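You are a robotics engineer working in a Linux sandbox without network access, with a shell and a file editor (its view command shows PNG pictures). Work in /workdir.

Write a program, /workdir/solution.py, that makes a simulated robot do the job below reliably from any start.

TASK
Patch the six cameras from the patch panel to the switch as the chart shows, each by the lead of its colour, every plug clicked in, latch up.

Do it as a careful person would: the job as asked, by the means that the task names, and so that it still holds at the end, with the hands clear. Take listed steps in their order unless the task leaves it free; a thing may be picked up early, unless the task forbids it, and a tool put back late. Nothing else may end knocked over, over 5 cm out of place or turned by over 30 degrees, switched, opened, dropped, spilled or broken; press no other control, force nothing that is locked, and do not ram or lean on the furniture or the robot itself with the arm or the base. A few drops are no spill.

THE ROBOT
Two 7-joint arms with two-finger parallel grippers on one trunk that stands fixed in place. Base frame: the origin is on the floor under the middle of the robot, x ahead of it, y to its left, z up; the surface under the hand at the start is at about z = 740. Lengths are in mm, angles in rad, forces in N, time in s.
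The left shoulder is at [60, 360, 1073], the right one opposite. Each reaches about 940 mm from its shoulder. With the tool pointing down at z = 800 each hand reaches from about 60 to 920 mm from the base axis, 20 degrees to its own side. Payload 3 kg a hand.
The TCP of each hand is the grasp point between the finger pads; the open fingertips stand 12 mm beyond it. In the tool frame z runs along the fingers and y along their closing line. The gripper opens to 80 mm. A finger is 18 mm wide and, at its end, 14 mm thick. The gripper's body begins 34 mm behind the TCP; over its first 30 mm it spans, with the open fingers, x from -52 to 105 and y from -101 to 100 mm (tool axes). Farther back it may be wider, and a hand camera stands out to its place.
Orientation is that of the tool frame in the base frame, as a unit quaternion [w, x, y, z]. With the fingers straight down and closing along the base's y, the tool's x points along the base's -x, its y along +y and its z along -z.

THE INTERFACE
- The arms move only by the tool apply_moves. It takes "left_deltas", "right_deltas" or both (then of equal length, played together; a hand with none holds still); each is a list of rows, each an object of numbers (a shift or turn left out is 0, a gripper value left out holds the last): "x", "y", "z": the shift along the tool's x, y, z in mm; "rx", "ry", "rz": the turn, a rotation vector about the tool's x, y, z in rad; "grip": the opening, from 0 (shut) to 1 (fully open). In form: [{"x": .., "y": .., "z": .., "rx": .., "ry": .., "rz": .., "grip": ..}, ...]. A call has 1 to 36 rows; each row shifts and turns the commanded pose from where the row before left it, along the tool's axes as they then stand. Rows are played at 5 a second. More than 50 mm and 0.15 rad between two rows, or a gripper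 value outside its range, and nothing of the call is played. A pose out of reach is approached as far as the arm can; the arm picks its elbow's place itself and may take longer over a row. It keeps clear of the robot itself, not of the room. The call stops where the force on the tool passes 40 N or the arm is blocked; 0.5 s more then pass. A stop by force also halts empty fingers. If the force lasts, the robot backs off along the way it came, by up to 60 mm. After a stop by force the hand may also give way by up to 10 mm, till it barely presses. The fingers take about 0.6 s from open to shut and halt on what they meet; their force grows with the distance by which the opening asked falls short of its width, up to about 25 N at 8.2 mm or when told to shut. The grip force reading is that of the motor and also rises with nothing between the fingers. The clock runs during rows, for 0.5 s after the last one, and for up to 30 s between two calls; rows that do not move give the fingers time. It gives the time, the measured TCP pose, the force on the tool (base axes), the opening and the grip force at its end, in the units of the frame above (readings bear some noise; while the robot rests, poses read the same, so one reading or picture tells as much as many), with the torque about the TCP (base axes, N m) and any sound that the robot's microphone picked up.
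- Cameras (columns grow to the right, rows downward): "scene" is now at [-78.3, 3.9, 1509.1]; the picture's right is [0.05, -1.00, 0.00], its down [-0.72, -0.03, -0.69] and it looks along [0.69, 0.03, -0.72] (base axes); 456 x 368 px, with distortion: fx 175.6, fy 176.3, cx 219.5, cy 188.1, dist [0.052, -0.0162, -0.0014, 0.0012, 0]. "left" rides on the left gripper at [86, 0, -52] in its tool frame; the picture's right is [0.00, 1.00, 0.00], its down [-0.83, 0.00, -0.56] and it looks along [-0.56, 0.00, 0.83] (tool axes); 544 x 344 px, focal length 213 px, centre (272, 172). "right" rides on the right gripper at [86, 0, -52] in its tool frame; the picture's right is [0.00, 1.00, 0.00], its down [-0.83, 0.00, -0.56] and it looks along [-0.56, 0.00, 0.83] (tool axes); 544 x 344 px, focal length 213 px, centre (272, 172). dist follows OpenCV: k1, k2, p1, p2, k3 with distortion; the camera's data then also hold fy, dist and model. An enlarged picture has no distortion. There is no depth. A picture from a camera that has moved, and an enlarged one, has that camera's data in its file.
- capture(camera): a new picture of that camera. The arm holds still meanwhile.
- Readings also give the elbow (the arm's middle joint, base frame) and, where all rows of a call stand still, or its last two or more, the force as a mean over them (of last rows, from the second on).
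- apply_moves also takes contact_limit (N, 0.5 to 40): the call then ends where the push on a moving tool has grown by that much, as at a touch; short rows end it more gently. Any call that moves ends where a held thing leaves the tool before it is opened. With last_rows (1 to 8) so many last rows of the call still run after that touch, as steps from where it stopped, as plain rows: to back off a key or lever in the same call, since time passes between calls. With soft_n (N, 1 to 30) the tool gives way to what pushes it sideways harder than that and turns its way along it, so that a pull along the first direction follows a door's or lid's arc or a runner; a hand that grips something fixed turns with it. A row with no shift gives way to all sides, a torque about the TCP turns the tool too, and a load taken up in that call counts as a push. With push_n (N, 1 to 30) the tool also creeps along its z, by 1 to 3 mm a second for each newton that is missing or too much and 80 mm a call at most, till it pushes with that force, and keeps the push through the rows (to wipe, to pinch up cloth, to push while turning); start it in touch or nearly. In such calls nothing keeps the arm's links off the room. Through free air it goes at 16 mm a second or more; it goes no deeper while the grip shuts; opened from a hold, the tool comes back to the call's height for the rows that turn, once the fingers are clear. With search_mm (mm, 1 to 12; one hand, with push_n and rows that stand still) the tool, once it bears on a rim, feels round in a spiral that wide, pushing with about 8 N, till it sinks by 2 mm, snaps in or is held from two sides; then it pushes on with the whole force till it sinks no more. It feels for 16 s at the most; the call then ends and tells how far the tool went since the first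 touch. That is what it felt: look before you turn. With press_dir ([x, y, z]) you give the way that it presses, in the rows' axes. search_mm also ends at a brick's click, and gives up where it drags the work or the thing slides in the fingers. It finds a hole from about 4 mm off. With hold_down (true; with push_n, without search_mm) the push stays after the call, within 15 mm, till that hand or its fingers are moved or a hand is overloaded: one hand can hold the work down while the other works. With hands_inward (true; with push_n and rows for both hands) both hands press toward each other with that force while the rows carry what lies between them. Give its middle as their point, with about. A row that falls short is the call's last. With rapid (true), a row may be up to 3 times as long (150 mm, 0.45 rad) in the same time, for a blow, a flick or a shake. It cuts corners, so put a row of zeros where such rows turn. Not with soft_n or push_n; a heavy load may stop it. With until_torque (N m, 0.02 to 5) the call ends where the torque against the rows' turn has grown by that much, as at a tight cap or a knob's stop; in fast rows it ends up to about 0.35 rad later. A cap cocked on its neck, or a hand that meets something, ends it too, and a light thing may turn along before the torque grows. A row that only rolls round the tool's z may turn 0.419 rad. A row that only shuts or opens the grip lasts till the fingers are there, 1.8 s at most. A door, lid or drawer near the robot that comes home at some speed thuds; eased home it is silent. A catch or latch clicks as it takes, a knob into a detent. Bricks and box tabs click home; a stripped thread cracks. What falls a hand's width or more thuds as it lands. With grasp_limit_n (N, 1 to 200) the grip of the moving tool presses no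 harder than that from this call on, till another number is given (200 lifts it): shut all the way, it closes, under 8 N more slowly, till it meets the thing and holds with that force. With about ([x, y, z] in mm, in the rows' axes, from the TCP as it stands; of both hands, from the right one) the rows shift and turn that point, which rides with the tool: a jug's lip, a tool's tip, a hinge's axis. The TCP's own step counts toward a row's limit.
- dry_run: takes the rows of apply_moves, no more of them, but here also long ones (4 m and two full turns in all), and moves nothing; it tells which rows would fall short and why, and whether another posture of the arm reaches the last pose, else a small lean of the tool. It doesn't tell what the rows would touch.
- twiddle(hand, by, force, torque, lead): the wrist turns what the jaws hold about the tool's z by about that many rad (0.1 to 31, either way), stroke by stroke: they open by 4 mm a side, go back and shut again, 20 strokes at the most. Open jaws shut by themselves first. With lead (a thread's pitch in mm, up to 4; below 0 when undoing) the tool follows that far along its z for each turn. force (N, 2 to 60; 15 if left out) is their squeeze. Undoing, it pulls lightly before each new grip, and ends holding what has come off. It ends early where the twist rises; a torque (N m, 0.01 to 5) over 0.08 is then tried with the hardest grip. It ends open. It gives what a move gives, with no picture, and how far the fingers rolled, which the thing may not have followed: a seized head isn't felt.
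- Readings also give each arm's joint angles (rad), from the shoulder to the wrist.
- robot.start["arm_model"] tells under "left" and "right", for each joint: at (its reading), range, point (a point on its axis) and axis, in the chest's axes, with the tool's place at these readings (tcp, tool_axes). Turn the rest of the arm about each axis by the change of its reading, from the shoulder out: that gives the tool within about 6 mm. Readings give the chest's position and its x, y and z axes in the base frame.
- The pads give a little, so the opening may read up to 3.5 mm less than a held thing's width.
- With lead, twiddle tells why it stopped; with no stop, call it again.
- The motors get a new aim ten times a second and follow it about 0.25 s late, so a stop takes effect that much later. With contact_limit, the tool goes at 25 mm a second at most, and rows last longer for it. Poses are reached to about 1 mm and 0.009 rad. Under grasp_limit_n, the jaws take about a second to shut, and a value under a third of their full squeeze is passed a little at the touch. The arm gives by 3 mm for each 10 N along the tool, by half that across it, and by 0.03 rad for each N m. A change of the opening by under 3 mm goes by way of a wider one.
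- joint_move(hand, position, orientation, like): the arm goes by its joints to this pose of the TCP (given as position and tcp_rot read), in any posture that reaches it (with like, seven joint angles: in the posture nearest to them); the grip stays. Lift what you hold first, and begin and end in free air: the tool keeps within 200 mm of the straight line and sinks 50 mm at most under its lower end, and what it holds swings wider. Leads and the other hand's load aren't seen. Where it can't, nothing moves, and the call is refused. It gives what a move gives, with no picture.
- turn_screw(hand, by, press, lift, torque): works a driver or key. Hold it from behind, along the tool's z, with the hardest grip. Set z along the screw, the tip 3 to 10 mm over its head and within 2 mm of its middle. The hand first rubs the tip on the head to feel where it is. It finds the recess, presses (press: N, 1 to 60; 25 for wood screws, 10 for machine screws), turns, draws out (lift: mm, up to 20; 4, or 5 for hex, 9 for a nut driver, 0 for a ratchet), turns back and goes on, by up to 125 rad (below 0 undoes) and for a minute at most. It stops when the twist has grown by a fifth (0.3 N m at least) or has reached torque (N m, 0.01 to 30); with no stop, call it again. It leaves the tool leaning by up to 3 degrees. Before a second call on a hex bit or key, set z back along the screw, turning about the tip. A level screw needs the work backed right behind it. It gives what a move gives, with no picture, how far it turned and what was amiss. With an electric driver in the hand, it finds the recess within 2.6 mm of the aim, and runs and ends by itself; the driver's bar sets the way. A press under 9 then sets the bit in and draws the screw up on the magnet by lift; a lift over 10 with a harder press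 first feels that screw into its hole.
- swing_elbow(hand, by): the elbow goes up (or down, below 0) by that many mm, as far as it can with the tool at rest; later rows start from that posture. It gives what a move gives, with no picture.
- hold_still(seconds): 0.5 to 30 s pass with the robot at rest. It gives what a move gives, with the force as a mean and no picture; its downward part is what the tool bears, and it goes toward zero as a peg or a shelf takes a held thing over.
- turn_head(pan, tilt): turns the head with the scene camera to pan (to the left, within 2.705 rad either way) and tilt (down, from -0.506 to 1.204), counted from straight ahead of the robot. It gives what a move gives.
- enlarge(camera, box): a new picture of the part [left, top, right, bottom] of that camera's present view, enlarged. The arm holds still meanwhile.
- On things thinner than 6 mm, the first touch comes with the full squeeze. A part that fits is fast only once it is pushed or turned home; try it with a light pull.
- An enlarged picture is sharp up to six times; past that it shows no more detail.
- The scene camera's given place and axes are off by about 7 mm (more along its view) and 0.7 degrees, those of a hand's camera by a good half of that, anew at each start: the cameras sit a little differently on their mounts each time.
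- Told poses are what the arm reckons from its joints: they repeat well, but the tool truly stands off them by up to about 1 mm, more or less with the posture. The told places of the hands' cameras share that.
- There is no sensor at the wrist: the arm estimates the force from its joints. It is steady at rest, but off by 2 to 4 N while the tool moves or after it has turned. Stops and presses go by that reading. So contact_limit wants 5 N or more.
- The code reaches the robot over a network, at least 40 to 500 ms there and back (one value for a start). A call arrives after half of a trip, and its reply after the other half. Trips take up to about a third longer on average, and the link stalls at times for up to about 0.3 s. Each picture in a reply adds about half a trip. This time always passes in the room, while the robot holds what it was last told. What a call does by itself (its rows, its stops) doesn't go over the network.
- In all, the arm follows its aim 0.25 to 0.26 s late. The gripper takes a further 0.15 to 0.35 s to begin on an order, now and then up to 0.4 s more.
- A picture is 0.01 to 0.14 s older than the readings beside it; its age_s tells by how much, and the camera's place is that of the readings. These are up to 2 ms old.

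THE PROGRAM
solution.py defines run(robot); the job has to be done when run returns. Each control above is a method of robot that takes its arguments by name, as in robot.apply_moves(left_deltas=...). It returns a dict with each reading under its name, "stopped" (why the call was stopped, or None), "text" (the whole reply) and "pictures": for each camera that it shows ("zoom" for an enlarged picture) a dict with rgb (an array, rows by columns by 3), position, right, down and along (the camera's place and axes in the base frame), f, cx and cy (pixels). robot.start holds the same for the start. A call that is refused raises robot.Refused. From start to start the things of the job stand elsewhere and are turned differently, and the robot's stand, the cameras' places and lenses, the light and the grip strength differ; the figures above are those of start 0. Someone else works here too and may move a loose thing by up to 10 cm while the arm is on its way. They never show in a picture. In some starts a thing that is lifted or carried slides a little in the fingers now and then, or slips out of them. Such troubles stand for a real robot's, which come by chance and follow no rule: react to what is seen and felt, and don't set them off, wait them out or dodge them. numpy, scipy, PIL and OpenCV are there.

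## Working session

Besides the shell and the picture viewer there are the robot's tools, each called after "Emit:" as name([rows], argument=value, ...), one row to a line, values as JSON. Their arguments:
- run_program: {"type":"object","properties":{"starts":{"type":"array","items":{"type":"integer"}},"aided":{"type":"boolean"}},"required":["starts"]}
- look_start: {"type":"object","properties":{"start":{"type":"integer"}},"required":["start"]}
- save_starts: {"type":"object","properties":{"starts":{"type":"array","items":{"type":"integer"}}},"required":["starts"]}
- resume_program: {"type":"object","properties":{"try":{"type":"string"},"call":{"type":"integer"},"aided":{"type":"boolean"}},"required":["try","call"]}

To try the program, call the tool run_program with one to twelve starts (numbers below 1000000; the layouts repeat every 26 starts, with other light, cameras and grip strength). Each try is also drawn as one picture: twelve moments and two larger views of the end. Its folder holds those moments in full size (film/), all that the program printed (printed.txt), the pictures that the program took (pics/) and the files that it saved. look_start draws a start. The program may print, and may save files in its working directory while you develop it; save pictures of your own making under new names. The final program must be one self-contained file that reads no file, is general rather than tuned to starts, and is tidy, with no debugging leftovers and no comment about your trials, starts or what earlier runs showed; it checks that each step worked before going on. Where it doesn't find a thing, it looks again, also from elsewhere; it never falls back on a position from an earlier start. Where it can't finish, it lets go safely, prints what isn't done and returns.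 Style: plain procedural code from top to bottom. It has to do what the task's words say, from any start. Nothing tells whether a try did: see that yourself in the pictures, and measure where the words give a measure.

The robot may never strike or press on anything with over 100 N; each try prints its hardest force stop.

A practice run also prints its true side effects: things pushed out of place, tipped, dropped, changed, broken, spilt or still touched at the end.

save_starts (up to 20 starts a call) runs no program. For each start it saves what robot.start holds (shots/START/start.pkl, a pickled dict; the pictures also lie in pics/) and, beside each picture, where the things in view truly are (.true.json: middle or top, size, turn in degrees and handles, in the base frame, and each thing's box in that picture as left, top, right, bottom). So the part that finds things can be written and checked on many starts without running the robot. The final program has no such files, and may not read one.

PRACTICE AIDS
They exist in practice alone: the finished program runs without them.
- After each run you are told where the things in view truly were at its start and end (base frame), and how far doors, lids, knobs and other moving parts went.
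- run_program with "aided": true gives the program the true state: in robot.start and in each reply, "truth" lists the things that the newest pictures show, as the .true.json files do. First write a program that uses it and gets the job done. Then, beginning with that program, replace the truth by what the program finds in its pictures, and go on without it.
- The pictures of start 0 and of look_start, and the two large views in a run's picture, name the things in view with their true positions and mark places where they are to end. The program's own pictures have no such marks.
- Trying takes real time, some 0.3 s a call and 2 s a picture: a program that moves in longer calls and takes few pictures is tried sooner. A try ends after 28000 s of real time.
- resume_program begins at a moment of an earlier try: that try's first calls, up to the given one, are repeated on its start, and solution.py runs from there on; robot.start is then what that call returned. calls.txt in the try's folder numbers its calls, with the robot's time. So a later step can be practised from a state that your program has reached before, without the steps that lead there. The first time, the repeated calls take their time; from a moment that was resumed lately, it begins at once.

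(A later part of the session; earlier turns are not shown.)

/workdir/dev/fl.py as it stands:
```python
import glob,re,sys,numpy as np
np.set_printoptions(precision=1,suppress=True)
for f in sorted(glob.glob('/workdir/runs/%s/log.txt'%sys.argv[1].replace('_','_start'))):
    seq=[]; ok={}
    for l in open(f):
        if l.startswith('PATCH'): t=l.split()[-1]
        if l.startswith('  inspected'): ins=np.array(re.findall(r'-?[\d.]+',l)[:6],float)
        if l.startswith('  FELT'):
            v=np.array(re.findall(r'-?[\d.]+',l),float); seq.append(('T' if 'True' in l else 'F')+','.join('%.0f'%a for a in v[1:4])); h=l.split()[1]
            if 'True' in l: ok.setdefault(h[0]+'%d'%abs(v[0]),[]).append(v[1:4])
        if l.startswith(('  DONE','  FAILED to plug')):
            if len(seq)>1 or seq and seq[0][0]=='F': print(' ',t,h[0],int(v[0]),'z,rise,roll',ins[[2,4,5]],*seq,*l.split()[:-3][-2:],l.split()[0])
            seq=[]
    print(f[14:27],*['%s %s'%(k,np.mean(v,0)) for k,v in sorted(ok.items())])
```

Emit:
run_program(starts=[430,431,432,433,434,435,436,437,438,439,440,441])

```text
start 430: the program ran to its end; ended at 1181 s after 695 calls; force stops 0; side effects: none; picture: runs/039_start430/film.png
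truly, at the start (base frame, mm): orange patch lead middle [601.0, -264.0, 751.0]; first orange patch plug middle [584.0, -121.0, 753.0], turned -2.0 degrees; second orange patch plug middle [626.0, -123.0, 753.0], turned -2.0 degrees; purple patch lead middle [543.0, 125.0, 751.0]; first purple patch plug middle [518.0, -16.0, 753.0], turned 178.0 degrees; second purple patch plug middle [560.0, -17.0, 753.0], turned 178.0 degrees; red patch lead middle [671.0, -266.0, 751.0]; first red patch plug middle [654.0, -124.0, 753.0], turned -2.0 degrees; second red patch plug middle [696.0, -125.0, 753.0], turned -2.0 degrees; white patch lead middle [613.0, 123.0, 751.0]; first white patch plug middle [588.0, -18.0, 753.0], turned 178.0 degrees; second white patch plug middle [630.0, -20.0, 753.0], turned 178.0 degrees; pink patch lead middle [684.0, 120.0, 751.0]; first pink patch plug middle [658.0, -20.0, 753.0], turned 178.0 degrees; second pink patch plug middle [700.0, -22.0, 753.0], turned 178.0 degrees; teal patch lead middle [531.0, -261.0, 751.0]
truly, at the end (base frame, mm): orange patch lead middle [616.0, 7.0, 769.0]; first orange patch plug middle [750.0, 117.0, 786.0], turned -92.0 degrees; second orange patch plug middle [743.0, -99.0, 786.0], turned -92.0 degrees; purple patch lead middle [617.0, -20.0, 774.0]; first purple patch plug middle [741.0, -155.0, 786.0], turned -92.0 degrees; second purple patch plug middle [749.0, 89.0, 786.0], turned -92.0 degrees; red patch lead middle [609.0, -3.0, 767.0]; first red patch plug middle [749.0, 61.0, 786.0], turned -92.0 degrees; second red patch plug middle [744.0, -71.0, 786.0], turned -92.0 degrees; white patch lead middle [616.0, -84.0, 770.0]; first white patch plug middle [740.0, -211.0, 786.0], turned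 -92.0 degrees; second white patch plug middle [748.0, 33.0, 786.0], turned -92.0 degrees; pink patch lead middle [607.0, -49.0, 766.0]; first pink patch plug middle [742.0, -127.0, 786.0], turned -92.0 degrees; second pink patch plug middle [747.0, 5.0, 786.0], turned -92.0 degrees; teal patch lead middle [612.0, -136.0, 769.0]
All six leads are patched; every plug is fast and shows in its jack.

start 431: the program ran to its end; ended at 1419 s after 754 calls; force stops 0; side effects: none; picture: runs/039_start431/film.png
truly, at the start (base frame, mm): orange patch lead middle [601.0, -322.0, 751.0]; first orange patch plug middle [577.0, -181.0, 753.0], turned 1.0 degrees; second orange patch plug middle [619.0, -180.0, 753.0], turned 1.0 degrees; purple patch lead middle [523.0, 63.0, 751.0]; first purple patch plug middle [505.0, -79.0, 753.0], turned -179.0 degrees; second purple patch plug middle [547.0, -78.0, 753.0], turned -179.0 degrees; red patch lead middle [671.0, -321.0, 751.0]; first red patch plug middle [647.0, -180.0, 753.0], turned 1.0 degrees; second red patch plug middle [689.0, -179.0, 753.0], turned 1.0 degrees; white patch lead middle [593.0, 64.0, 751.0]; first white patch plug middle [575.0, -78.0, 753.0], turned -179.0 degrees; second white patch plug middle [617.0, -77.0, 753.0], turned -179.0 degrees; pink patch lead middle [663.0, 66.0, 751.0]; first pink patch plug middle [645.0, -76.0, 753.0], turned -179.0 degrees; second pink patch plug middle [687.0, -75.0, 753.0], turned -179.0 degrees; teal patch lead middle [531.0, -324.0, 751.0]
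truly, at the end (base frame, mm): orange patch lead middle [600.0, -49.0, 771.0]; first orange patch plug middle [730.0, 66.0, 786.0], turned -89.0 degrees; second orange patch plug middle [734.0, -150.0, 786.0], turned -89.0 degrees; purple patch lead middle [605.0, -81.0, 774.0]; first purple patch plug middle [735.0, -206.0, 786.0], turned -89.0 degrees; second purple patch plug middle [730.0, 38.0, 786.0], turned -89.0 degrees; red patch lead middle [595.0, -62.0, 766.0]; first red patch plug middle [731.0, 10.0, 786.0], turned -89.0 degrees; second red patch plug middle [734.0, -122.0, 786.0], turned -89.0 degrees; white patch lead middle [606.0, -142.0, 770.0]; first white patch plug middle [737.0, -262.0, 786.0], turned -89.0 degrees; second white patch plug middle [732.0, -18.0, 786.0], turned -89.0 degrees; pink patch lead middle [596.0, -108.0, 766.0]; first pink patch plug middle [735.0, -178.0, 786.0], turned -89.0 degrees; second pink patch plug middle [732.0, -46.0, 786.0], turned -89.0 degrees; teal patch lead middle [604.0, -189.0, 769.0]
All six leads are patched; every plug is fast and shows in its jack.

start 432: the program ran to its end; ended at 1190 s after 754 calls; force stops 0; side effects: none; picture: runs/039_start432/film.png
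truly, at the start (base frame, mm): orange patch lead middle [638.0, -170.0, 751.0]; first orange patch plug middle [620.0, -28.0, 753.0], turned -1.0 degrees; second orange patch plug middle [662.0, -29.0, 753.0], turned -1.0 degrees; purple patch lead middle [576.0, 218.0, 751.0]; first purple patch plug middle [552.0, 77.0, 753.0], turned 179.0 degrees; second purple patch plug middle [594.0, 76.0, 753.0], turned 179.0 degrees; red patch lead middle [708.0, -171.0, 751.0]; first red patch plug middle [690.0, -29.0, 753.0], turned -1.0 degrees; second red patch plug middle [732.0, -30.0, 753.0], turned -1.0 degrees; white patch lead middle [646.0, 217.0, 751.0]; first white patch plug middle [622.0, 76.0, 753.0], turned 179.0 degrees; second white patch plug middle [664.0, 75.0, 753.0], turned 179.0 degrees; pink patch lead middle [716.0, 215.0, 751.0]; first pink patch plug middle [692.0, 74.0, 753.0], turned 179.0 degrees; second pink patch plug middle [734.0, 73.0, 753.0], turned 179.0 degrees; teal patch lead middle [568.0, -168.0, 751.0]
truly, at the end (base frame, mm): orange patch lead middle [650.0, 101.0, 769.0]; first orange patch plug middle [783.0, 213.0, 786.0], turned -91.0 degrees; second orange patch plug middle [779.0, -3.0, 786.0], turned -91.0 degrees; purple patch lead middle [652.0, 74.0, 774.0]; first purple patch plug middle [777.0, -59.0, 786.0], turned -91.0 degrees; second purple patch plug middle [782.0, 185.0, 786.0], turned -91.0 degrees; red patch lead middle [643.0, 91.0, 767.0]; first red patch plug middle [782.0, 157.0, 786.0], turned -91.0 degrees; second red patch plug middle [779.0, 25.0, 786.0], turned -91.0 degrees; white patch lead middle [651.0, 10.0, 770.0]; first white patch plug middle [776.0, -115.0, 786.0], turned -91.0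 degrees; second white patch plug middle [781.0, 129.0, 786.0], turned -91.0 degrees; pink patch lead middle [642.0, 44.0, 766.0]; first pink patch plug middle [778.0, -31.0, 786.0], turned -91.0 degrees; second pink patch plug middle [781.0, 101.0, 786.0], turned -91.0 degrees; teal patch lead middle [647.0, -40.0, 769.0]
All six leads are patched; every plug is fast and shows in its jack.

start 433: the program ran to its end; ended at 1499 s after 770 calls; force stops 0; side effects: none; picture: runs/039_start433/film.png
truly, at the start (base frame, mm): orange patch lead middle [616.0, -227.0, 751.0]; first orange patch plug middle [593.0, -86.0, 753.0], turned 1.0 degrees; second orange patch plug middle [635.0, -85.0, 753.0], turned 1.0 degrees; purple patch lead middle [540.0, 159.0, 751.0]; first purple patch plug middle [521.0, 17.0, 753.0], turned -179.0 degrees; second purple patch plug middle [563.0, 17.0, 753.0], turned -179.0 degrees; red patch lead middle [686.0, -226.0, 751.0]; first red patch plug middle [663.0, -85.0, 753.0], turned 1.0 degrees; second red patch plug middle [705.0, -84.0, 753.0], turned 1.0 degrees; white patch lead middle [610.0, 160.0, 751.0]; first white patch plug middle [591.0, 18.0, 753.0], turned -179.0 degrees; second white patch plug middle [633.0, 18.0, 753.0], turned -179.0 degrees; pink patch lead middle [680.0, 161.0, 751.0]; first pink patch plug middle [661.0, 19.0, 753.0], turned -179.0 degrees; second pink patch plug middle [703.0, 19.0, 753.0], turned -179.0 degrees; teal patch lead middle [546.0, -228.0, 751.0]
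truly, at the end (base frame, mm): orange patch lead middle [619.0, 46.0, 769.0]; first orange patch plug middle [747.0, 160.0, 786.0], turned -89.0 degrees; second orange patch plug middle [751.0, -56.0, 786.0], turned -89.0 degrees; purple patch lead middle [622.0, 19.0, 772.0]; first purple patch plug middle [751.0, -112.0, 786.0], turned -89.0 degrees; second purple patch plug middle [748.0, 132.0, 786.0], turned -89.0 degrees; red patch lead middle [618.0, 26.0, 768.0]; first red patch plug middle [748.0, 104.0, 786.0], turned -89.0 degrees; second red patch plug middle [750.0, -28.0, 786.0], turned -89.0 degrees; white patch lead middle [622.0, -47.0, 770.0]; first white patch plug middle [752.0, -168.0, 786.0], turned -89.0 degrees; second white patch plug middle [749.0, 76.0, 786.0], turned -89.0 degrees; pink patch lead middle [612.0, -18.0, 766.0]; first pink patch plug middle [751.0, -84.0, 786.0], turned -89.0 degrees; second pink patch plug middle [749.0, 48.0, 786.0], turned -89.0 degrees; teal patch lead middle [620.0, -91.0, 769.0]
All six leads are patched; every plug is fast and shows in its jack.

start 434: the program ran to its end; ended at 1122 s after 693 calls; force stops 0; side effects: none; picture: runs/039_start434/film.png
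truly, at the start (base frame, mm): orange patch lead middle [594.0, -215.0, 751.0]; first orange patch plug middle [577.0, -73.0, 753.0], turned -2.0 degrees; second orange patch plug middle [619.0, -74.0, 753.0], turned -2.0 degrees; purple patch lead middle [536.0, 174.0, 751.0]; first purple patch plug middle [511.0, 33.0, 753.0], turned 178.0 degrees; second purple patch plug middle [553.0, 32.0, 753.0], turned 178.0 degrees; red patch lead middle [663.0, -217.0, 751.0]; first red patch plug middle [647.0, -75.0, 753.0], turned -2.0 degrees; second red patch plug middle [689.0, -76.0, 753.0], turned -2.0 degrees; white patch lead middle [606.0, 171.0, 751.0]; first white patch plug middle [581.0, 31.0, 753.0], turned 178.0 degrees; second white patch plug middle [623.0, 29.0, 753.0], turned 178.0 degrees; pink patch lead middle [676.0, 169.0, 751.0]; first pink patch plug middle [650.0, 28.0, 753.0], turned 178.0 degrees; second pink patch plug middle [692.0, 27.0, 753.0], turned 178.0 degrees; teal patch lead middle [523.0, -213.0, 751.0]
truly, at the end (base frame, mm): orange patch lead middle [609.0, 58.0, 769.0]; first orange patch plug middle [743.0, 166.0, 786.0], turned -92.0 degrees; second orange patch plug middle [736.0, -50.0, 786.0], turned -92.0 degrees; purple patch lead middle [612.0, 32.0, 774.0]; first purple patch plug middle [734.0, -106.0, 786.0], turned -92.0 degrees; second purple patch plug middle [742.0, 138.0, 786.0], turned -92.0 degrees; red patch lead middle [602.0, 46.0, 767.0]; first red patch plug middle [741.0, 110.0, 786.0], turned -92.0 degrees; second red patch plug middle [737.0, -22.0, 786.0], turned -92.0 degrees; white patch lead middle [608.0, -35.0, 770.0]; first white patch plug middle [732.0, -162.0, 786.0], turned -92.0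 degrees; second white patch plug middle [740.0, 82.0, 786.0], turned -92.0 degrees; pink patch lead middle [600.0, -1.0, 766.0]; first pink patch plug middle [735.0, -78.0, 786.0], turned -92.0 degrees; second pink patch plug middle [739.0, 54.0, 786.0], turned -92.0 degrees; teal patch lead middle [604.0, -86.0, 769.0]
All six leads are patched; every plug is fast and shows in its jack.

start 435: the program ran to its end; ended at 1113 s after 693 calls; force stops 0; side effects: none; picture: runs/039_start435/film.png
truly, at the start (base frame, mm): orange patch lead middle [639.0, -177.0, 751.0]; first orange patch plug middle [620.0, -35.0, 753.0], turned -1.0 degrees; second orange patch plug middle [662.0, -36.0, 753.0], turned -1.0 degrees; purple patch lead middle [575.0, 211.0, 751.0]; first purple patch plug middle [552.0, 69.0, 753.0], turned 179.0 degrees; second purple patch plug middle [594.0, 69.0, 753.0], turned 179.0 degrees; red patch lead middle [709.0, -178.0, 751.0]; first red patch plug middle [690.0, -36.0, 753.0], turned -1.0 degrees; second red patch plug middle [732.0, -37.0, 753.0], turned -1.0 degrees; white patch lead middle [645.0, 209.0, 751.0]; first white patch plug middle [622.0, 68.0, 753.0], turned 179.0 degrees; second white patch plug middle [664.0, 68.0, 753.0], turned 179.0 degrees; pink patch lead middle [715.0, 208.0, 751.0]; first pink patch plug middle [692.0, 67.0, 753.0], turned 179.0 degrees; second pink patch plug middle [734.0, 67.0, 753.0], turned 179.0 degrees; teal patch lead middle [569.0, -176.0, 751.0]
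truly, at the end (base frame, mm): orange patch lead middle [650.0, 94.0, 770.0]; first orange patch plug middle [782.0, 206.0, 786.0], turned -91.0 degrees; second orange patch plug middle [779.0, -10.0, 786.0], turned -91.0 degrees; purple patch lead middle [652.0, 67.0, 774.0]; first purple patch plug middle [778.0, -66.0, 786.0], turned -91.0 degrees; second purple patch plug middle [782.0, 178.0, 786.0], turned -91.0 degrees; red patch lead middle [643.0, 84.0, 767.0]; first red patch plug middle [781.0, 150.0, 786.0], turned -91.0 degrees; second red patch plug middle [779.0, 18.0, 786.0], turned -91.0 degrees; white patch lead middle [651.0, 3.0, 770.0]; first white patch plug middle [777.0, -122.0, 786.0], turned -91.0 degrees; second white patch plug middle [781.0, 122.0, 786.0], turned -91.0 degrees; pink patch lead middle [642.0, 37.0, 766.0]; first pink patch plug middle [778.0, -38.0, 786.0], turned -91.0 degrees; second pink patch plug middle [780.0, 94.0, 786.0], turned -91.0 degrees; teal patch lead middle [647.0, -42.0, 769.0]
All six leads are patched; every plug is fast and shows in its jack.

start 436: the program ran to its end; ended at 1197 s after 694 calls; force stops 0; side effects: none; picture: runs/039_start436/film.png
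truly, at the start (base frame, mm): orange patch lead middle [584.0, -223.0, 751.0]; first orange patch plug middle [569.0, -81.0, 753.0], turned -2.0 degrees; second orange patch plug middle [611.0, -83.0, 753.0], turned -2.0 degrees; purple patch lead middle [530.0, 165.0, 751.0]; first purple patch plug middle [503.0, 25.0, 753.0], turned 178.0 degrees; second purple patch plug middle [545.0, 23.0, 753.0], turned 178.0 degrees; red patch lead middle [654.0, -226.0, 751.0]; first red patch plug middle [639.0, -84.0, 753.0], turned -2.0 degrees; second red patch plug middle [681.0, -86.0, 753.0], turned -2.0 degrees; white patch lead middle [600.0, 162.0, 751.0]; first white patch plug middle [573.0, 22.0, 753.0], turned 178.0 degrees; second white patch plug middle [615.0, 20.0, 753.0], turned 178.0 degrees; pink patch lead middle [670.0, 160.0, 751.0]; first pink patch plug middle [643.0, 19.0, 753.0], turned 178.0 degrees; second pink patch plug middle [685.0, 17.0, 753.0], turned 178.0 degrees; teal patch lead middle [514.0, -221.0, 751.0]
truly, at the end (base frame, mm): orange patch lead middle [601.0, 49.0, 771.0]; first orange patch plug middle [737.0, 156.0, 786.0], turned -92.0 degrees; second orange patch plug middle [728.0, -60.0, 786.0], turned -92.0 degrees; purple patch lead middle [603.0, 17.0, 773.0]; first purple patch plug middle [726.0, -116.0, 786.0], turned -92.0 degrees; second purple patch plug middle [736.0, 128.0, 786.0], turned -92.0 degrees; red patch lead middle [595.0, 36.0, 766.0]; first red patch plug middle [735.0, 100.0, 786.0], turned -92.0 degrees; second red patch plug middle [729.0, -32.0, 786.0], turned -92.0 degrees; white patch lead middle [601.0, -44.0, 770.0]; first white patch plug middle [723.0, -172.0, 786.0], turned -92.0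 degrees; second white patch plug middle [734.0, 72.0, 786.0], turned -92.0 degrees; pink patch lead middle [593.0, -9.0, 766.0]; first pink patch plug middle [727.0, -88.0, 786.0], turned -92.0 degrees; second pink patch plug middle [732.0, 44.0, 786.0], turned -92.0 degrees; teal patch lead middle [596.0, -92.0, 769.0]
All six leads are patched; every plug is fast and shows in its jack.

start 437: the program ran to its end; ended at 1147 s after 709 calls; force stops 0; side effects: none; picture: runs/039_start437/film.png
truly, at the start (base frame, mm): orange patch lead middle [595.0, -326.0, 751.0]; first orange patch plug middle [572.0, -185.0, 753.0], turned 1.0 degrees; second orange patch plug middle [614.0, -184.0, 753.0], turned 1.0 degrees; purple patch lead middle [518.0, 59.0, 751.0]; first purple patch plug middle [500.0, -83.0, 753.0], turned -179.0 degrees; second purple patch plug middle [542.0, -82.0, 753.0], turned -179.0 degrees; red patch lead middle [665.0, -325.0, 751.0]; first red patch plug middle [642.0, -184.0, 753.0], turned 1.0 degrees; second red patch plug middle [684.0, -183.0, 753.0], turned 1.0 degrees; white patch lead middle [589.0, 60.0, 751.0]; first white patch plug middle [570.0, -81.0, 753.0], turned -179.0 degrees; second white patch plug middle [612.0, -81.0, 753.0], turned -179.0 degrees; pink patch lead middle [659.0, 62.0, 751.0]; first pink patch plug middle [640.0, -80.0, 753.0], turned -179.0 degrees; second pink patch plug middle [682.0, -79.0, 753.0], turned -179.0 degrees; teal patch lead middle [525.0, -327.0, 751.0]
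truly, at the end (base frame, mm): orange patch lead middle [597.0, -54.0, 769.0]; first orange patch plug middle [726.0, 62.0, 786.0], turned -89.0 degrees; second orange patch plug middle [729.0, -154.0, 786.0], turned -89.0 degrees; purple patch lead middle [600.0, -81.0, 775.0]; first purple patch plug middle [730.0, -210.0, 786.0], turned -89.0 degrees; second purple patch plug middle [726.0, 34.0, 786.0], turned -89.0 degrees; red patch lead middle [590.0, -65.0, 767.0]; first red patch plug middle [727.0, 6.0, 786.0], turned -89.0 degrees; second red patch plug middle [729.0, -126.0, 786.0], turned -89.0 degrees; white patch lead middle [601.0, -146.0, 770.0]; first white patch plug middle [731.0, -266.0, 786.0], turned -89.0 degrees; second white patch plug middle [727.0, -22.0, 786.0], turned -89.0 degrees; pink patch lead middle [591.0, -112.0, 767.0]; first pink patch plug middle [730.0, -182.0, 786.0], turned -89.0 degrees; second pink patch plug middle [727.0, -50.0, 786.0], turned -89.0 degrees; teal patch lead middle [599.0, -193.0, 769.0]
All six leads are patched; every plug is fast and shows in its jack.

start 438: the program ran to its end; ended at 1199 s after 724 calls; force stops 1, the hardest at 40 N; side effects: none; picture: runs/039_start438/film.png
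truly, at the start (base frame, mm): orange patch lead middle [587.0, -219.0, 751.0]; first orange patch plug middle [569.0, -77.0, 753.0], turned -1.0 degrees; second orange patch plug middle [611.0, -78.0, 753.0], turned -1.0 degrees; purple patch lead middle [526.0, 169.0, 751.0]; first purple patch plug middle [501.0, 28.0, 753.0], turned 179.0 degrees; second purple patch plug middle [544.0, 27.0, 753.0], turned 179.0 degrees; red patch lead middle [657.0, -221.0, 751.0]; first red patch plug middle [639.0, -79.0, 753.0], turned -1.0 degrees; second red patch plug middle [681.0, -80.0, 753.0], turned -1.0 degrees; white patch lead middle [596.0, 167.0, 751.0]; first white patch plug middle [571.0, 26.0, 753.0], turned 179.0 degrees; second white patch plug middle [613.0, 25.0, 753.0], turned 179.0 degrees; pink patch lead middle [666.0, 166.0, 751.0]; first pink patch plug middle [641.0, 25.0, 753.0], turned 179.0 degrees; second pink patch plug middle [683.0, 24.0, 753.0], turned 179.0 degrees; teal patch lead middle [517.0, -218.0, 751.0]
truly, at the end (base frame, mm): orange patch lead middle [600.0, 52.0, 769.0]; first orange patch plug middle [733.0, 163.0, 786.0], turned -91.0 degrees; second orange patch plug middle [728.0, -53.0, 786.0], turned -91.0 degrees; purple patch lead middle [601.0, 24.0, 774.0]; first purple patch plug middle [727.0, -109.0, 786.0], turned -91.0 degrees; second purple patch plug middle [732.0, 135.0, 786.0], turned -91.0 degrees; red patch lead middle [593.0, 41.0, 767.0]; first red patch plug middle [732.0, 107.0, 786.0], turned -91.0 degrees; second red patch plug middle [729.0, -25.0, 786.0], turned -91.0 degrees; white patch lead middle [600.0, -39.0, 770.0]; first white patch plug middle [725.0, -165.0, 786.0], turned -91.0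 degrees; second white patch plug middle [731.0, 79.0, 786.0], turned -91.0 degrees; pink patch lead middle [592.0, -5.0, 766.0]; first pink patch plug middle [727.0, -81.0, 786.0], turned -91.0 degrees; second pink patch plug middle [730.0, 51.0, 786.0], turned -91.0 degrees; teal patch lead middle [596.0, -90.0, 770.0]
All six leads are patched; every plug is fast and shows in its jack.

start 439: the program ran to its end; ended at 1290 s after 749 calls; force stops 0; side effects: none; picture: runs/039_start439/film.png
truly, at the start (base frame, mm): orange patch lead middle [605.0, -174.0, 751.0]; first orange patch plug middle [581.0, -33.0, 753.0], turned 1.0 degrees; second orange patch plug middle [623.0, -32.0, 753.0], turned 1.0 degrees; purple patch lead middle [528.0, 211.0, 751.0]; first purple patch plug middle [509.0, 69.0, 753.0], turned -179.0 degrees; second purple patch plug middle [551.0, 70.0, 753.0], turned -179.0 degrees; red patch lead middle [675.0, -173.0, 751.0]; first red patch plug middle [651.0, -31.0, 753.0], turned 1.0 degrees; second red patch plug middle [693.0, -31.0, 753.0], turned 1.0 degrees; white patch lead middle [598.0, 212.0, 751.0]; first white patch plug middle [579.0, 71.0, 753.0], turned -179.0 degrees; second white patch plug middle [621.0, 71.0, 753.0], turned -179.0 degrees; pink patch lead middle [668.0, 214.0, 751.0]; first pink patch plug middle [649.0, 72.0, 753.0], turned -179.0 degrees; second pink patch plug middle [691.0, 73.0, 753.0], turned -179.0 degrees; teal patch lead middle [535.0, -175.0, 751.0]
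truly, at the end (base frame, mm): orange patch lead middle [607.0, 99.0, 769.0]; first orange patch plug middle [735.0, 214.0, 786.0], turned -89.0 degrees; second orange patch plug middle [739.0, -2.0, 786.0], turned -89.0 degrees; purple patch lead middle [610.0, 72.0, 774.0]; first purple patch plug middle [740.0, -58.0, 786.0], turned -89.0 degrees; second purple patch plug middle [736.0, 186.0, 786.0], turned -89.0 degrees; red patch lead middle [600.0, 86.0, 767.0]; first red patch plug middle [736.0, 158.0, 786.0], turned -89.0 degrees; second red patch plug middle [738.0, 26.0, 786.0], turned -89.0 degrees; white patch lead middle [611.0, 6.0, 769.0]; first white patch plug middle [741.0, -114.0, 786.0], turned -89.0 degrees; second white patch plug middle [737.0, 130.0, 786.0], turned -89.0 degrees; pink patch lead middle [601.0, 40.0, 766.0]; first pink patch plug middle [739.0, -30.0, 786.0], turned -89.0 degrees; second pink patch plug middle [737.0, 102.0, 786.0], turned -89.0 degrees; teal patch lead middle [609.0, -46.0, 769.0]
All six leads are patched; every plug is fast and shows in its jack.

start 440: the program ran to its end; ended at 1285 s after 756 calls; force stops 0; side effects: none; picture: runs/039_start440/film.png
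truly, at the start (base frame, mm): orange patch lead middle [591.0, -268.0, 751.0]; first orange patch plug middle [575.0, -126.0, 753.0], turned -2.0 degrees; second orange patch plug middle [617.0, -127.0, 753.0], turned -2.0 degrees; purple patch lead middle [535.0, 121.0, 751.0]; first purple patch plug middle [509.0, -20.0, 753.0], turned 178.0 degrees; second purple patch plug middle [551.0, -21.0, 753.0], turned 178.0 degrees; red patch lead middle [660.0, -270.0, 751.0]; first red patch plug middle [645.0, -128.0, 753.0], turned -2.0 degrees; second red patch plug middle [687.0, -130.0, 753.0], turned -2.0 degrees; white patch lead middle [605.0, 118.0, 751.0]; first white patch plug middle [579.0, -22.0, 753.0], turned 178.0 degrees; second white patch plug middle [620.0, -24.0, 753.0], turned 178.0 degrees; pink patch lead middle [675.0, 116.0, 751.0]; first pink patch plug middle [648.0, -25.0, 753.0], turned 178.0 degrees; second pink patch plug middle [690.0, -27.0, 753.0], turned 178.0 degrees; teal patch lead middle [520.0, -265.0, 751.0]
truly, at the end (base frame, mm): orange patch lead middle [607.0, 5.0, 769.0]; first orange patch plug middle [741.0, 112.0, 786.0], turned -92.0 degrees; second orange patch plug middle [734.0, -104.0, 786.0], turned -92.0 degrees; purple patch lead middle [609.0, -22.0, 774.0]; first purple patch plug middle [732.0, -160.0, 786.0], turned -92.0 degrees; second purple patch plug middle [740.0, 84.0, 786.0], turned -92.0 degrees; red patch lead middle [599.0, -8.0, 767.0]; first red patch plug middle [739.0, 56.0, 786.0], turned -92.0 degrees; second red patch plug middle [735.0, -76.0, 786.0], turned -92.0 degrees; white patch lead middle [606.0, -88.0, 770.0]; first white patch plug middle [729.0, -216.0, 786.0],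 turned -92.0 degrees; second white patch plug middle [738.0, 28.0, 786.0], turned -92.0 degrees; pink patch lead middle [598.0, -54.0, 766.0]; first pink patch plug middle [733.0, -132.0, 786.0], turned -92.0 degrees; second pink patch plug middle [737.0, 0.0, 786.0], turned -92.0 degrees; teal patch lead middle [601.0, -138.0, 770.0]
All six leads are patched; every plug is fast and shows in its jack.

start 441: the program ran to its end; ended at 1471 s after 802 calls; force stops 0; side effects: none; picture: runs/039_start441/film.png
truly, at the start (base frame, mm): orange patch lead middle [588.0, -211.0, 751.0]; first orange patch plug middle [570.0, -70.0, 753.0], turned -1.0 degrees; second orange patch plug middle [612.0, -71.0, 753.0], turned -1.0 degrees; purple patch lead middle [526.0, 176.0, 751.0]; first purple patch plug middle [502.0, 35.0, 753.0], turned 179.0 degrees; second purple patch plug middle [544.0, 34.0, 753.0], turned 179.0 degrees; red patch lead middle [657.0, -213.0, 751.0]; first red patch plug middle [640.0, -71.0, 753.0], turned -1.0 degrees; second red patch plug middle [682.0, -72.0, 753.0], turned -1.0 degrees; white patch lead middle [596.0, 175.0, 751.0]; first white patch plug middle [572.0, 34.0, 753.0], turned 179.0 degrees; second white patch plug middle [614.0, 33.0, 753.0], turned 179.0 degrees; pink patch lead middle [666.0, 173.0, 751.0]; first pink patch plug middle [642.0, 32.0, 753.0], turned 179.0 degrees; second pink patch plug middle [684.0, 31.0, 753.0], turned 179.0 degrees; teal patch lead middle [517.0, -210.0, 751.0]
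truly, at the end (base frame, mm): orange patch lead middle [601.0, 61.0, 770.0]; first orange patch plug middle [734.0, 170.0, 786.0], turned -91.0 degrees; second orange patch plug middle [729.0, -46.0, 786.0], turned -91.0 degrees; purple patch lead middle [603.0, 33.0, 774.0]; first purple patch plug middle [728.0, -102.0, 786.0], turned -91.0 degrees; second purple patch plug middle [733.0, 142.0, 786.0], turned -91.0 degrees; red patch lead middle [594.0, 49.0, 767.0]; first red patch plug middle [733.0, 114.0, 786.0], turned -91.0 degrees; second red patch plug middle [730.0, -18.0, 786.0], turned -91.0 degrees; white patch lead middle [602.0, -33.0, 770.0]; first white patch plug middle [727.0, -158.0, 786.0], turned -91.0 degrees; second white patch plug middle [732.0, 86.0, 786.0], turned -91.0 degrees; pink patch lead middle [593.0, 3.0, 766.0]; first pink patch plug middle [729.0, -74.0, 786.0], turned -91.0 degrees; second pink patch plug middle [732.0, 58.0, 786.0], turned -91.0 degrees; teal patch lead middle [598.0, -81.0, 770.0]
All six leads are patched; every plug is fast and shows in its jack.
```

```bash
cd /workdir/dev; python3 story.py '039*' | sed -E 's/( s(te|or|re|pu|wh|pi))+/ S/'; python3 fl.py '039*' | cut -c1-200
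```

```text
039_start430 S | pi4,8@456 | pi8@504 | re2,6@561 | re2@604 LAY | re2@650 | wh3,11@698 | wh11@739 | or0,7@785 | or0@827 LAY | or0@870 | te5,12@920 | te5@967 | pu1,9@1014 | pu9@1055 | CHECK@1100 | END@1181

039_start431 S | pi4,8@555 | pi8@610 | re2,6@662 | re2@706 LAY | re2@756 | wh3,11@806 | wh11@850 x NOPLUG(12.4) | wh11@935 | or0,7@990 SLIP | or0@1034 LAY | or0@1081 | te5,12@1132 | te5@1182 | pu1,9@1234 | pu9@1280 | CHECK@1330 | END@1419

039_start432 S | pi4,8@504 | pi8@552 | re2,6@593 | re2@635 LAY | re2@676 | wh3,11@726 | wh11@768 | or0,7@813 | or0@852 LAY | or0@893 | te5,12@940 | te5@985 | pu1,9@1030 | pu9@1070 | CHECK@1115 | END@1190

039_start433 S | pi4,8@526 | pi8@581 | re2,6@635 x NOPLUG(12.2) | re2,6@714 LAY | re2,6@768 LAY | re2,6@805 | re2@852 | wh3,11@904 | wh11@956 | or0,7@1007 | or0@1054 LAY | or0@1102 | te5,12@1156 | te5@1212 | pu1,9@1262 LAY | pu1,9@1306 | pu9@1354 | CHECK@1403 | END@1499

039_start434 S | pi4,8@434 | pi8@482 | re2,6@524 | re2@563 LAY | re2@605 | wh3,11@653 | wh11@694 | or0,7@738 | or0@776 LAY | or0@819 | te5,12@869 | te5@914 | pu1,9@963 | pu9@1003 | CHECK@1046 | END@1122

039_start435 S | pi4,8@419 | pi8@468 | re2,6@510 | re2@560 LAY | re2@600 | wh3,11@647 CAUGHT | wh11@689 | or0,7@733 | or0@774 LAY | or0@815 | te5,12@862 | te5@907 | pu1,9@953 | pu9@993 | CHECK@1038 | END@1113

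039_start436 S | pi4,8@471 | pi8@520 | re2,6@566 | re2@609 LAY | re2@653 x | wh3,11@707 | wh11@749 | or0,7@795 | or0@836 LAY | or0@881 SLIP | te5,12@930 | te5@980 | pu1,9@1026 | pu9@1067 | CHECK@1114 | END@1197

039_start437 S | pi4,8@455 | pi8@504 | re2,6@554 | re2@591 LAY | re2@635 | wh3,11@681 | wh11@721 | or0,7@766 | or0@806 LAY | or0@847 | te5,12@893 | te5@939 | pu1,9@986 | pu9@1027 | CHECK@1070 | END@1147

039_start438 S | pi4,8@460 SLIP | pi8@508 | re2,6@553 | re2@592 LAY | re2@634 | wh3,11@681 NOTAKE | wh3,11@704 | wh11@744 | or0,7@790 | or0@831 LAY FORCE | or0@875 | te5,12@936 | te5@984 | pu1,9@1034 | pu9@1075 | CHECK@1122 | END@1199

039_start439 S | pi4,8@546 | pi8@597 | re2,6@644 | re2@695 LAY | re2@739 | wh3,11@789 | wh11@833 | or0,7@880 | or0@922 LAY | or0@966 | te5,12@1018 | te5@1070 | pu1,9@1119 | pu9@1161 | CHECK@1206 | END@1290

039_start440 S | pi4,8@560 | pi8@609 | re2,6@654 | re2@695 LAY | re2@741 | wh3,11@792 | wh11@834 | or0,7@882 | or0@925 LAY | or0@968 | te5,12@1018 | te5@1066 | pu1,9@1114 | pu9@1156 | CHECK@1203 | END@1285

039_start441 S fit39 OOR NOCABLE OOR OOR swh swh spi spi | pi4,8@556 | pi8@609 x x x | re2,6@713 | re2@752 LAY | re2@796 | wh3,11@843 | wh11@883 | or0,7@930 x x x x NOPLUG(12.6) | or0,7@1060 | or0@1113 LAY | or0@1156 | te5,12@1206 | te5@1253 | pu1,9@1300 | pu9@1343 | CHECK@1390 | END@1471

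039_start430/ l0 [1.4 0.  0.2] l180 [ 1.5  0.2 -0.7] r0 [ 1.2  0.2 -0.3] r180 [ 1.8  0.2 -0.9]
  849.8 r 180 z,rise,roll [-2.6 -4.   0. ] F-2,-0,-3 12.8 12.4 FAILED
039_start431/ l0 [ 3.4 -0.1  1.1] l180 [ 1.7  0.  -0.3] r0 [-0.5  0.3 -0.1] r180 [ 1.6  0.1 -0.2]
039_start432/ l0 [-0.7 -0.3 -0.6] l180 [ 0.8 -0.3 -0.7] r0 [ 3.1 -0.5 -0.4] r180 [ 0.7 -0.3 -0.4]
  634.7 r 0 z,rise,roll [5. 0. 0.] F4,0,4 12.6 12.2 FAILED
039_start433/ l0 [ 2.9  0.5 -0.4] l180 [ 0.4  0.4 -0.4] r0 [-1.1  0.  -0.1] r180 [ 0.5  0.  -0.2]
039_start434/ l0 [ 2.  -0.1 -0.5] l180 [ 1.3  0.1 -0.6] r0 [ 0.7  0.1 -0.5] r180 [ 0.9  0.1 -0.5]
039_start435/ l0 [ 2.1 -0.   0.3] l180 [ 1.4  0.3 -0.6] r0 [ 1.2  0.2 -0.4] r180 [ 2.   0.3 -0.9]
  653.1 l -180 z,rise,roll [-3.4 -1.7  0. ] F4,-1,-2 12.9 12.9 DONE
039_start436/ l0 [ 2.5 -0.4  0.2] l180 [ 1.9 -0.1 -0.3] r0 [-0.9  0.2  0.5] r180 [ 2.3  0.2 -0.5]
039_start437/ l0 [ 2.   0.5 -0. ] l180 [-1.4  0.4  0. ] r0 [-1.2  0.   0.5] r180 [ 0.4  0.1 -0.8]
039_start438/ l0 [ 1.8 -0.1  0.4] l180 [ 2.2 -0.4 -0.3] r0 [ 0.5  0.6 -0.5] r180 [ 2.3  0.1 -0.7]
039_start439/ l0 [ 2.6 -0.1  0.2] l180 [ 1.6 -0.2 -1. ] r0 [-0.5  0.   0.6] r180 [ 1.8  0.2 -0.1]
039_start440/ l0 [ 0.7 -0.2 -0.3] l180 [ 1.6  0.  -0.2] r0 [ 1.9  0.  -0.2] r180 [ 1.7 -0.2 -0.4]
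  609.3 r 180 z,rise,roll [4.2 0.  0. ] F-4,1,-4 F-3,1,-4 F-10,-7,-2 T5,0,2 12.6 12.2 DONE
  930.0 r 0 z,rise,roll [-2.3 -6.   0. ] F-10,0,-2 F-9,1,-6 F-4,1,-6 F-3,1,-6 12.6 12.6 FAILED
039_start441/ l0 [ 0.6 -0.4 -0.7] l180 [ 1.2 -0.3 -0.3] r0 [ 1.5  0.3 -0.8] r180 [3.7 0.4 0.5]
```

```bash
cd /workdir/dev; python3 seg.py 039_438 843 876 f | cut -c1-190; python3 seg.py 039_441 945 1030 f | cut -c1-150; python3 seg.py 039_433 655 690 f | cut -c1-150; grep -h "left the tool" ../runs/039_start43[168]/log.txt | grep -v " 64\." | cut -c1-140
```

```text
 l 843.4 [-367 -188 125 -30 0] err[-3 -0 0 -0 -0] F[-1 1 -1] w 70.4
 l 845.2 [-332 -127 125 -30 0] F[-1 -0 0] w 70.4
 inspected orange [-361.3 -146.9 -3.4 153.7 -3.8 0. ] fit 0.83 guess [-362.4 -149.7 150. ]
 gold 5 white 50
 crowding 0.18
 cable 13 [12 13 13 14 15 15 14 13 11 10 20 21] [-283.4 -183.2 -1.7 156.7]
 l 848.8 [-283 -183 100 -23 0] F[-2 1 -1] w 14.3
 glance right 0.78 2 0
 l 850.4 [-284 -183 27 -23 -0] F[-1 2 0] w 14.3
 l 852.4 [-284 -183 5 -23 -0] err[0 -1 4 0 -0] F[-2 3 7] w 13.9
 l 853.6 [-283 -183 6 -23 -0] err[-0 -1 2 -0 0] F[-0 -2 5] w 3.4
 l 855.9 [-284 -183 50 -23 0] err[0 1 -3 0 0] F[-2 -0 -0] w 3.4
 l 858.7 [-307 -135 50 -30 -0] F[2 -2 1] w 3.4
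 l 861.4 [-329 -88 50 -36 -0] F[0 0 1] w 3.4
 l 864.0 [-350 -41 50 -42 -0] F[-0 1 -2] w 3.4
 l 866.9 [-350 -42 5 -42 -0] F[-1 -1 1] w 3.4
 l 868.2 [-350 -41 5 -42 -0] F[-1 0 0] w 26.4 ['stop 1: passed its limit at 40 N (the readings are from after the st
 l 869.5 [-350 -41 5 -42 -0] F[-1 0 0] w 26.4
 l 871.0 [-355 -47 8 -42 -0] F[-0 0 -0] w 41.5
 l 872.6 [-355 -47 26 -42 -0] F[-2 -1 -1] w 41.5
 l 873.8 [-355 -47 26 -42 -0] F[-2 -0 -1] w 70.4
 l 875.3 [-355 -47 100 -42 -0] F[0 0 -1] w 70.4
PATCH orange [0] t 875.3
 r 946.6 [-290 -119 5 136 2] F[-1 1 -1] w 21.8
 r 947.9 [-290 -119 5 136 2] F[-1 2 -1] w 12.6
 r 953.9 [-41 -24 100 0 8] F[-4 2 -2] w 12.6
 glance left 0.92 0 0
 r 956.2 [-41 -24 45 -0 8] F[-2 3 0] w 12.6
 r 957.6 [-32 -24 45 0 8] F[-2 1 -1] w 12.6
 r 969.1 [-32 -24 45 -0 8] err[7 -0 -2 0 -1] F[-3 1 -1] w 12.6 ['the right : [0.1, -0.9, -1.3]', 'stop 1: it sank| is now the measure
 r 971.6 [-30 -24 43 0 7] F[1 2 1] w 12.6
 FELT right yaw 0 click False off [-10.4 0. -1.9 0.4 -0.9] pulled 4.7 w 12.6
 r 973.0 [-41 -25 43 -0 8] F[0 -0 -2] w 12.6
 r 974.5 [-32 -24 45 -0 8] F[-2 0 2] w 12.6
 r 982.6 [-32 -24 45 -0 8] err[8 1 -6 -0 -1] F[0 -3 3] w 12.6 ['the right : [1.6, 0.1, -6.5]', 'stop 1: it sank| is now the measured
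 r 985.0 [-29 -23 39 -0 7] F[-1 1 -1] w 12.6
 FELT right yaw 0 click False off [-8.6 1. -6.4 -0.3 -0.8] pulled 4.9 w 12.6
 r 986.6 [-41 -23 40 -0 8] F[-1 -0 -0] w 12.6
 r 988.3 [-32 -24 48 0 8] F[1 -1 -1] w 12.6
 r 1001.8 [-32 -24 48 0 8] err[13 1 -10 -0 -1] F[-2 0 -1] w 12.6 ['the right : [6.3, -0.4, -8.6]', 'stop 1: it sank| is now the measure
 r 1004.2 [-24 -23 39 0 7] F[1 -0 1] w 12.6
 FELT right yaw 0 click False off [-4. 0.7 -6.4 0.1 -0.7] pulled 4.8 w 12.6
 r 1006.0 [-41 -23 38 0 8] F[1 2 -0] w 12.6
 r 1007.5 [-32 -24 42 0 8] F[-2 -0 -1] w 12.6
 r 1021.5 [-32 -24 42 0 8] err[14 1 -3 -0 -1] F[-3 -2 -0] w 12.6 ['the right : [6.0, 0.3, -2.0]', 'stop 1: it sank| is now the measured
 r 1024.0 [-23 -23 39 -0 8] F[2 0 -1] w 12.6
 FELT right yaw 0 click False off [-2.8 0.9 -6.1 -0.2 -0.7] pulled 4.5 w 12.6
 r 1026.0 [-41 -23 38 -0 8] F[-2 -0 1] w 12.6
 FAILED to plug in width 12.6 12.6 at jack False
 r 1029.1 [-40 -24 100 -0 8] F[0 -0 -2] w 12.6
 r 655.7 [-169 -85 14 125 8] F[-2 -1 -0] w 12.6
 r 661.6 [-41 4 100 0 8] F[-4 -0 -2] w 12.2
 glance left 0.93 -1 0
 r 664.4 [-41 4 47 0 8] F[-6 1 -1] w 12.2
 r 666.1 [-32 4 47 -0 8] F[1 -1 -1] w 12.2
 r 672.6 [-32 4 47 -0 8] err[22 0 4 -0 -2] F[0 0 -1] w 12.2 ['the right : [9.1, 0.3, 3.5]', 'stop 1: it sank| is now the measured
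 r 675.2 [-16 4 51 -0 6] F[1 -1 0] w 12.2
 FELT right yaw 0 click False off [ 4.3 0.2 4. -0.1 -1.6] pulled 4.1 w 12.2
 r 677.9 [-41 4 51 0 8] F[0 -1 0] w 12.2
 FAILED to plug in width 12.6 12.2 at jack False
 r 680.7 [-41 5 100 0 8] F[-0 1 -1] w 12.2
 r 688.2 [-168 -85 100 125 8] F[4 -0 3] w 12.2
    right t 1031.3 aim [-15.8 -23.6  63.9   0.    7.5] err [-0.3 -0.2 -3.9  0.1  0.3] F [0.2, -0.7, 0.2] w 8.4 el [ 318. -257. 1244.] q [ 0.
    left t 927.0 aim [ -12.9  191.9   63.9 -180.    -7.3] err [ 0.5  0.  -3.8 -0.  -0.2] F [-0.7, -0.4, -0.5] w 0.3 el [ 347.  348. 1229.] q
    left t 505.2 aim [-13.1  79.9  63.9   0.1   7.7] err [ 0.7  0.4 -4.3 -0.   0.1] F [-0.3, 0.4, 0.6] w 3.1 el [ 301.  186. 1209.] q [ 0.7 
```

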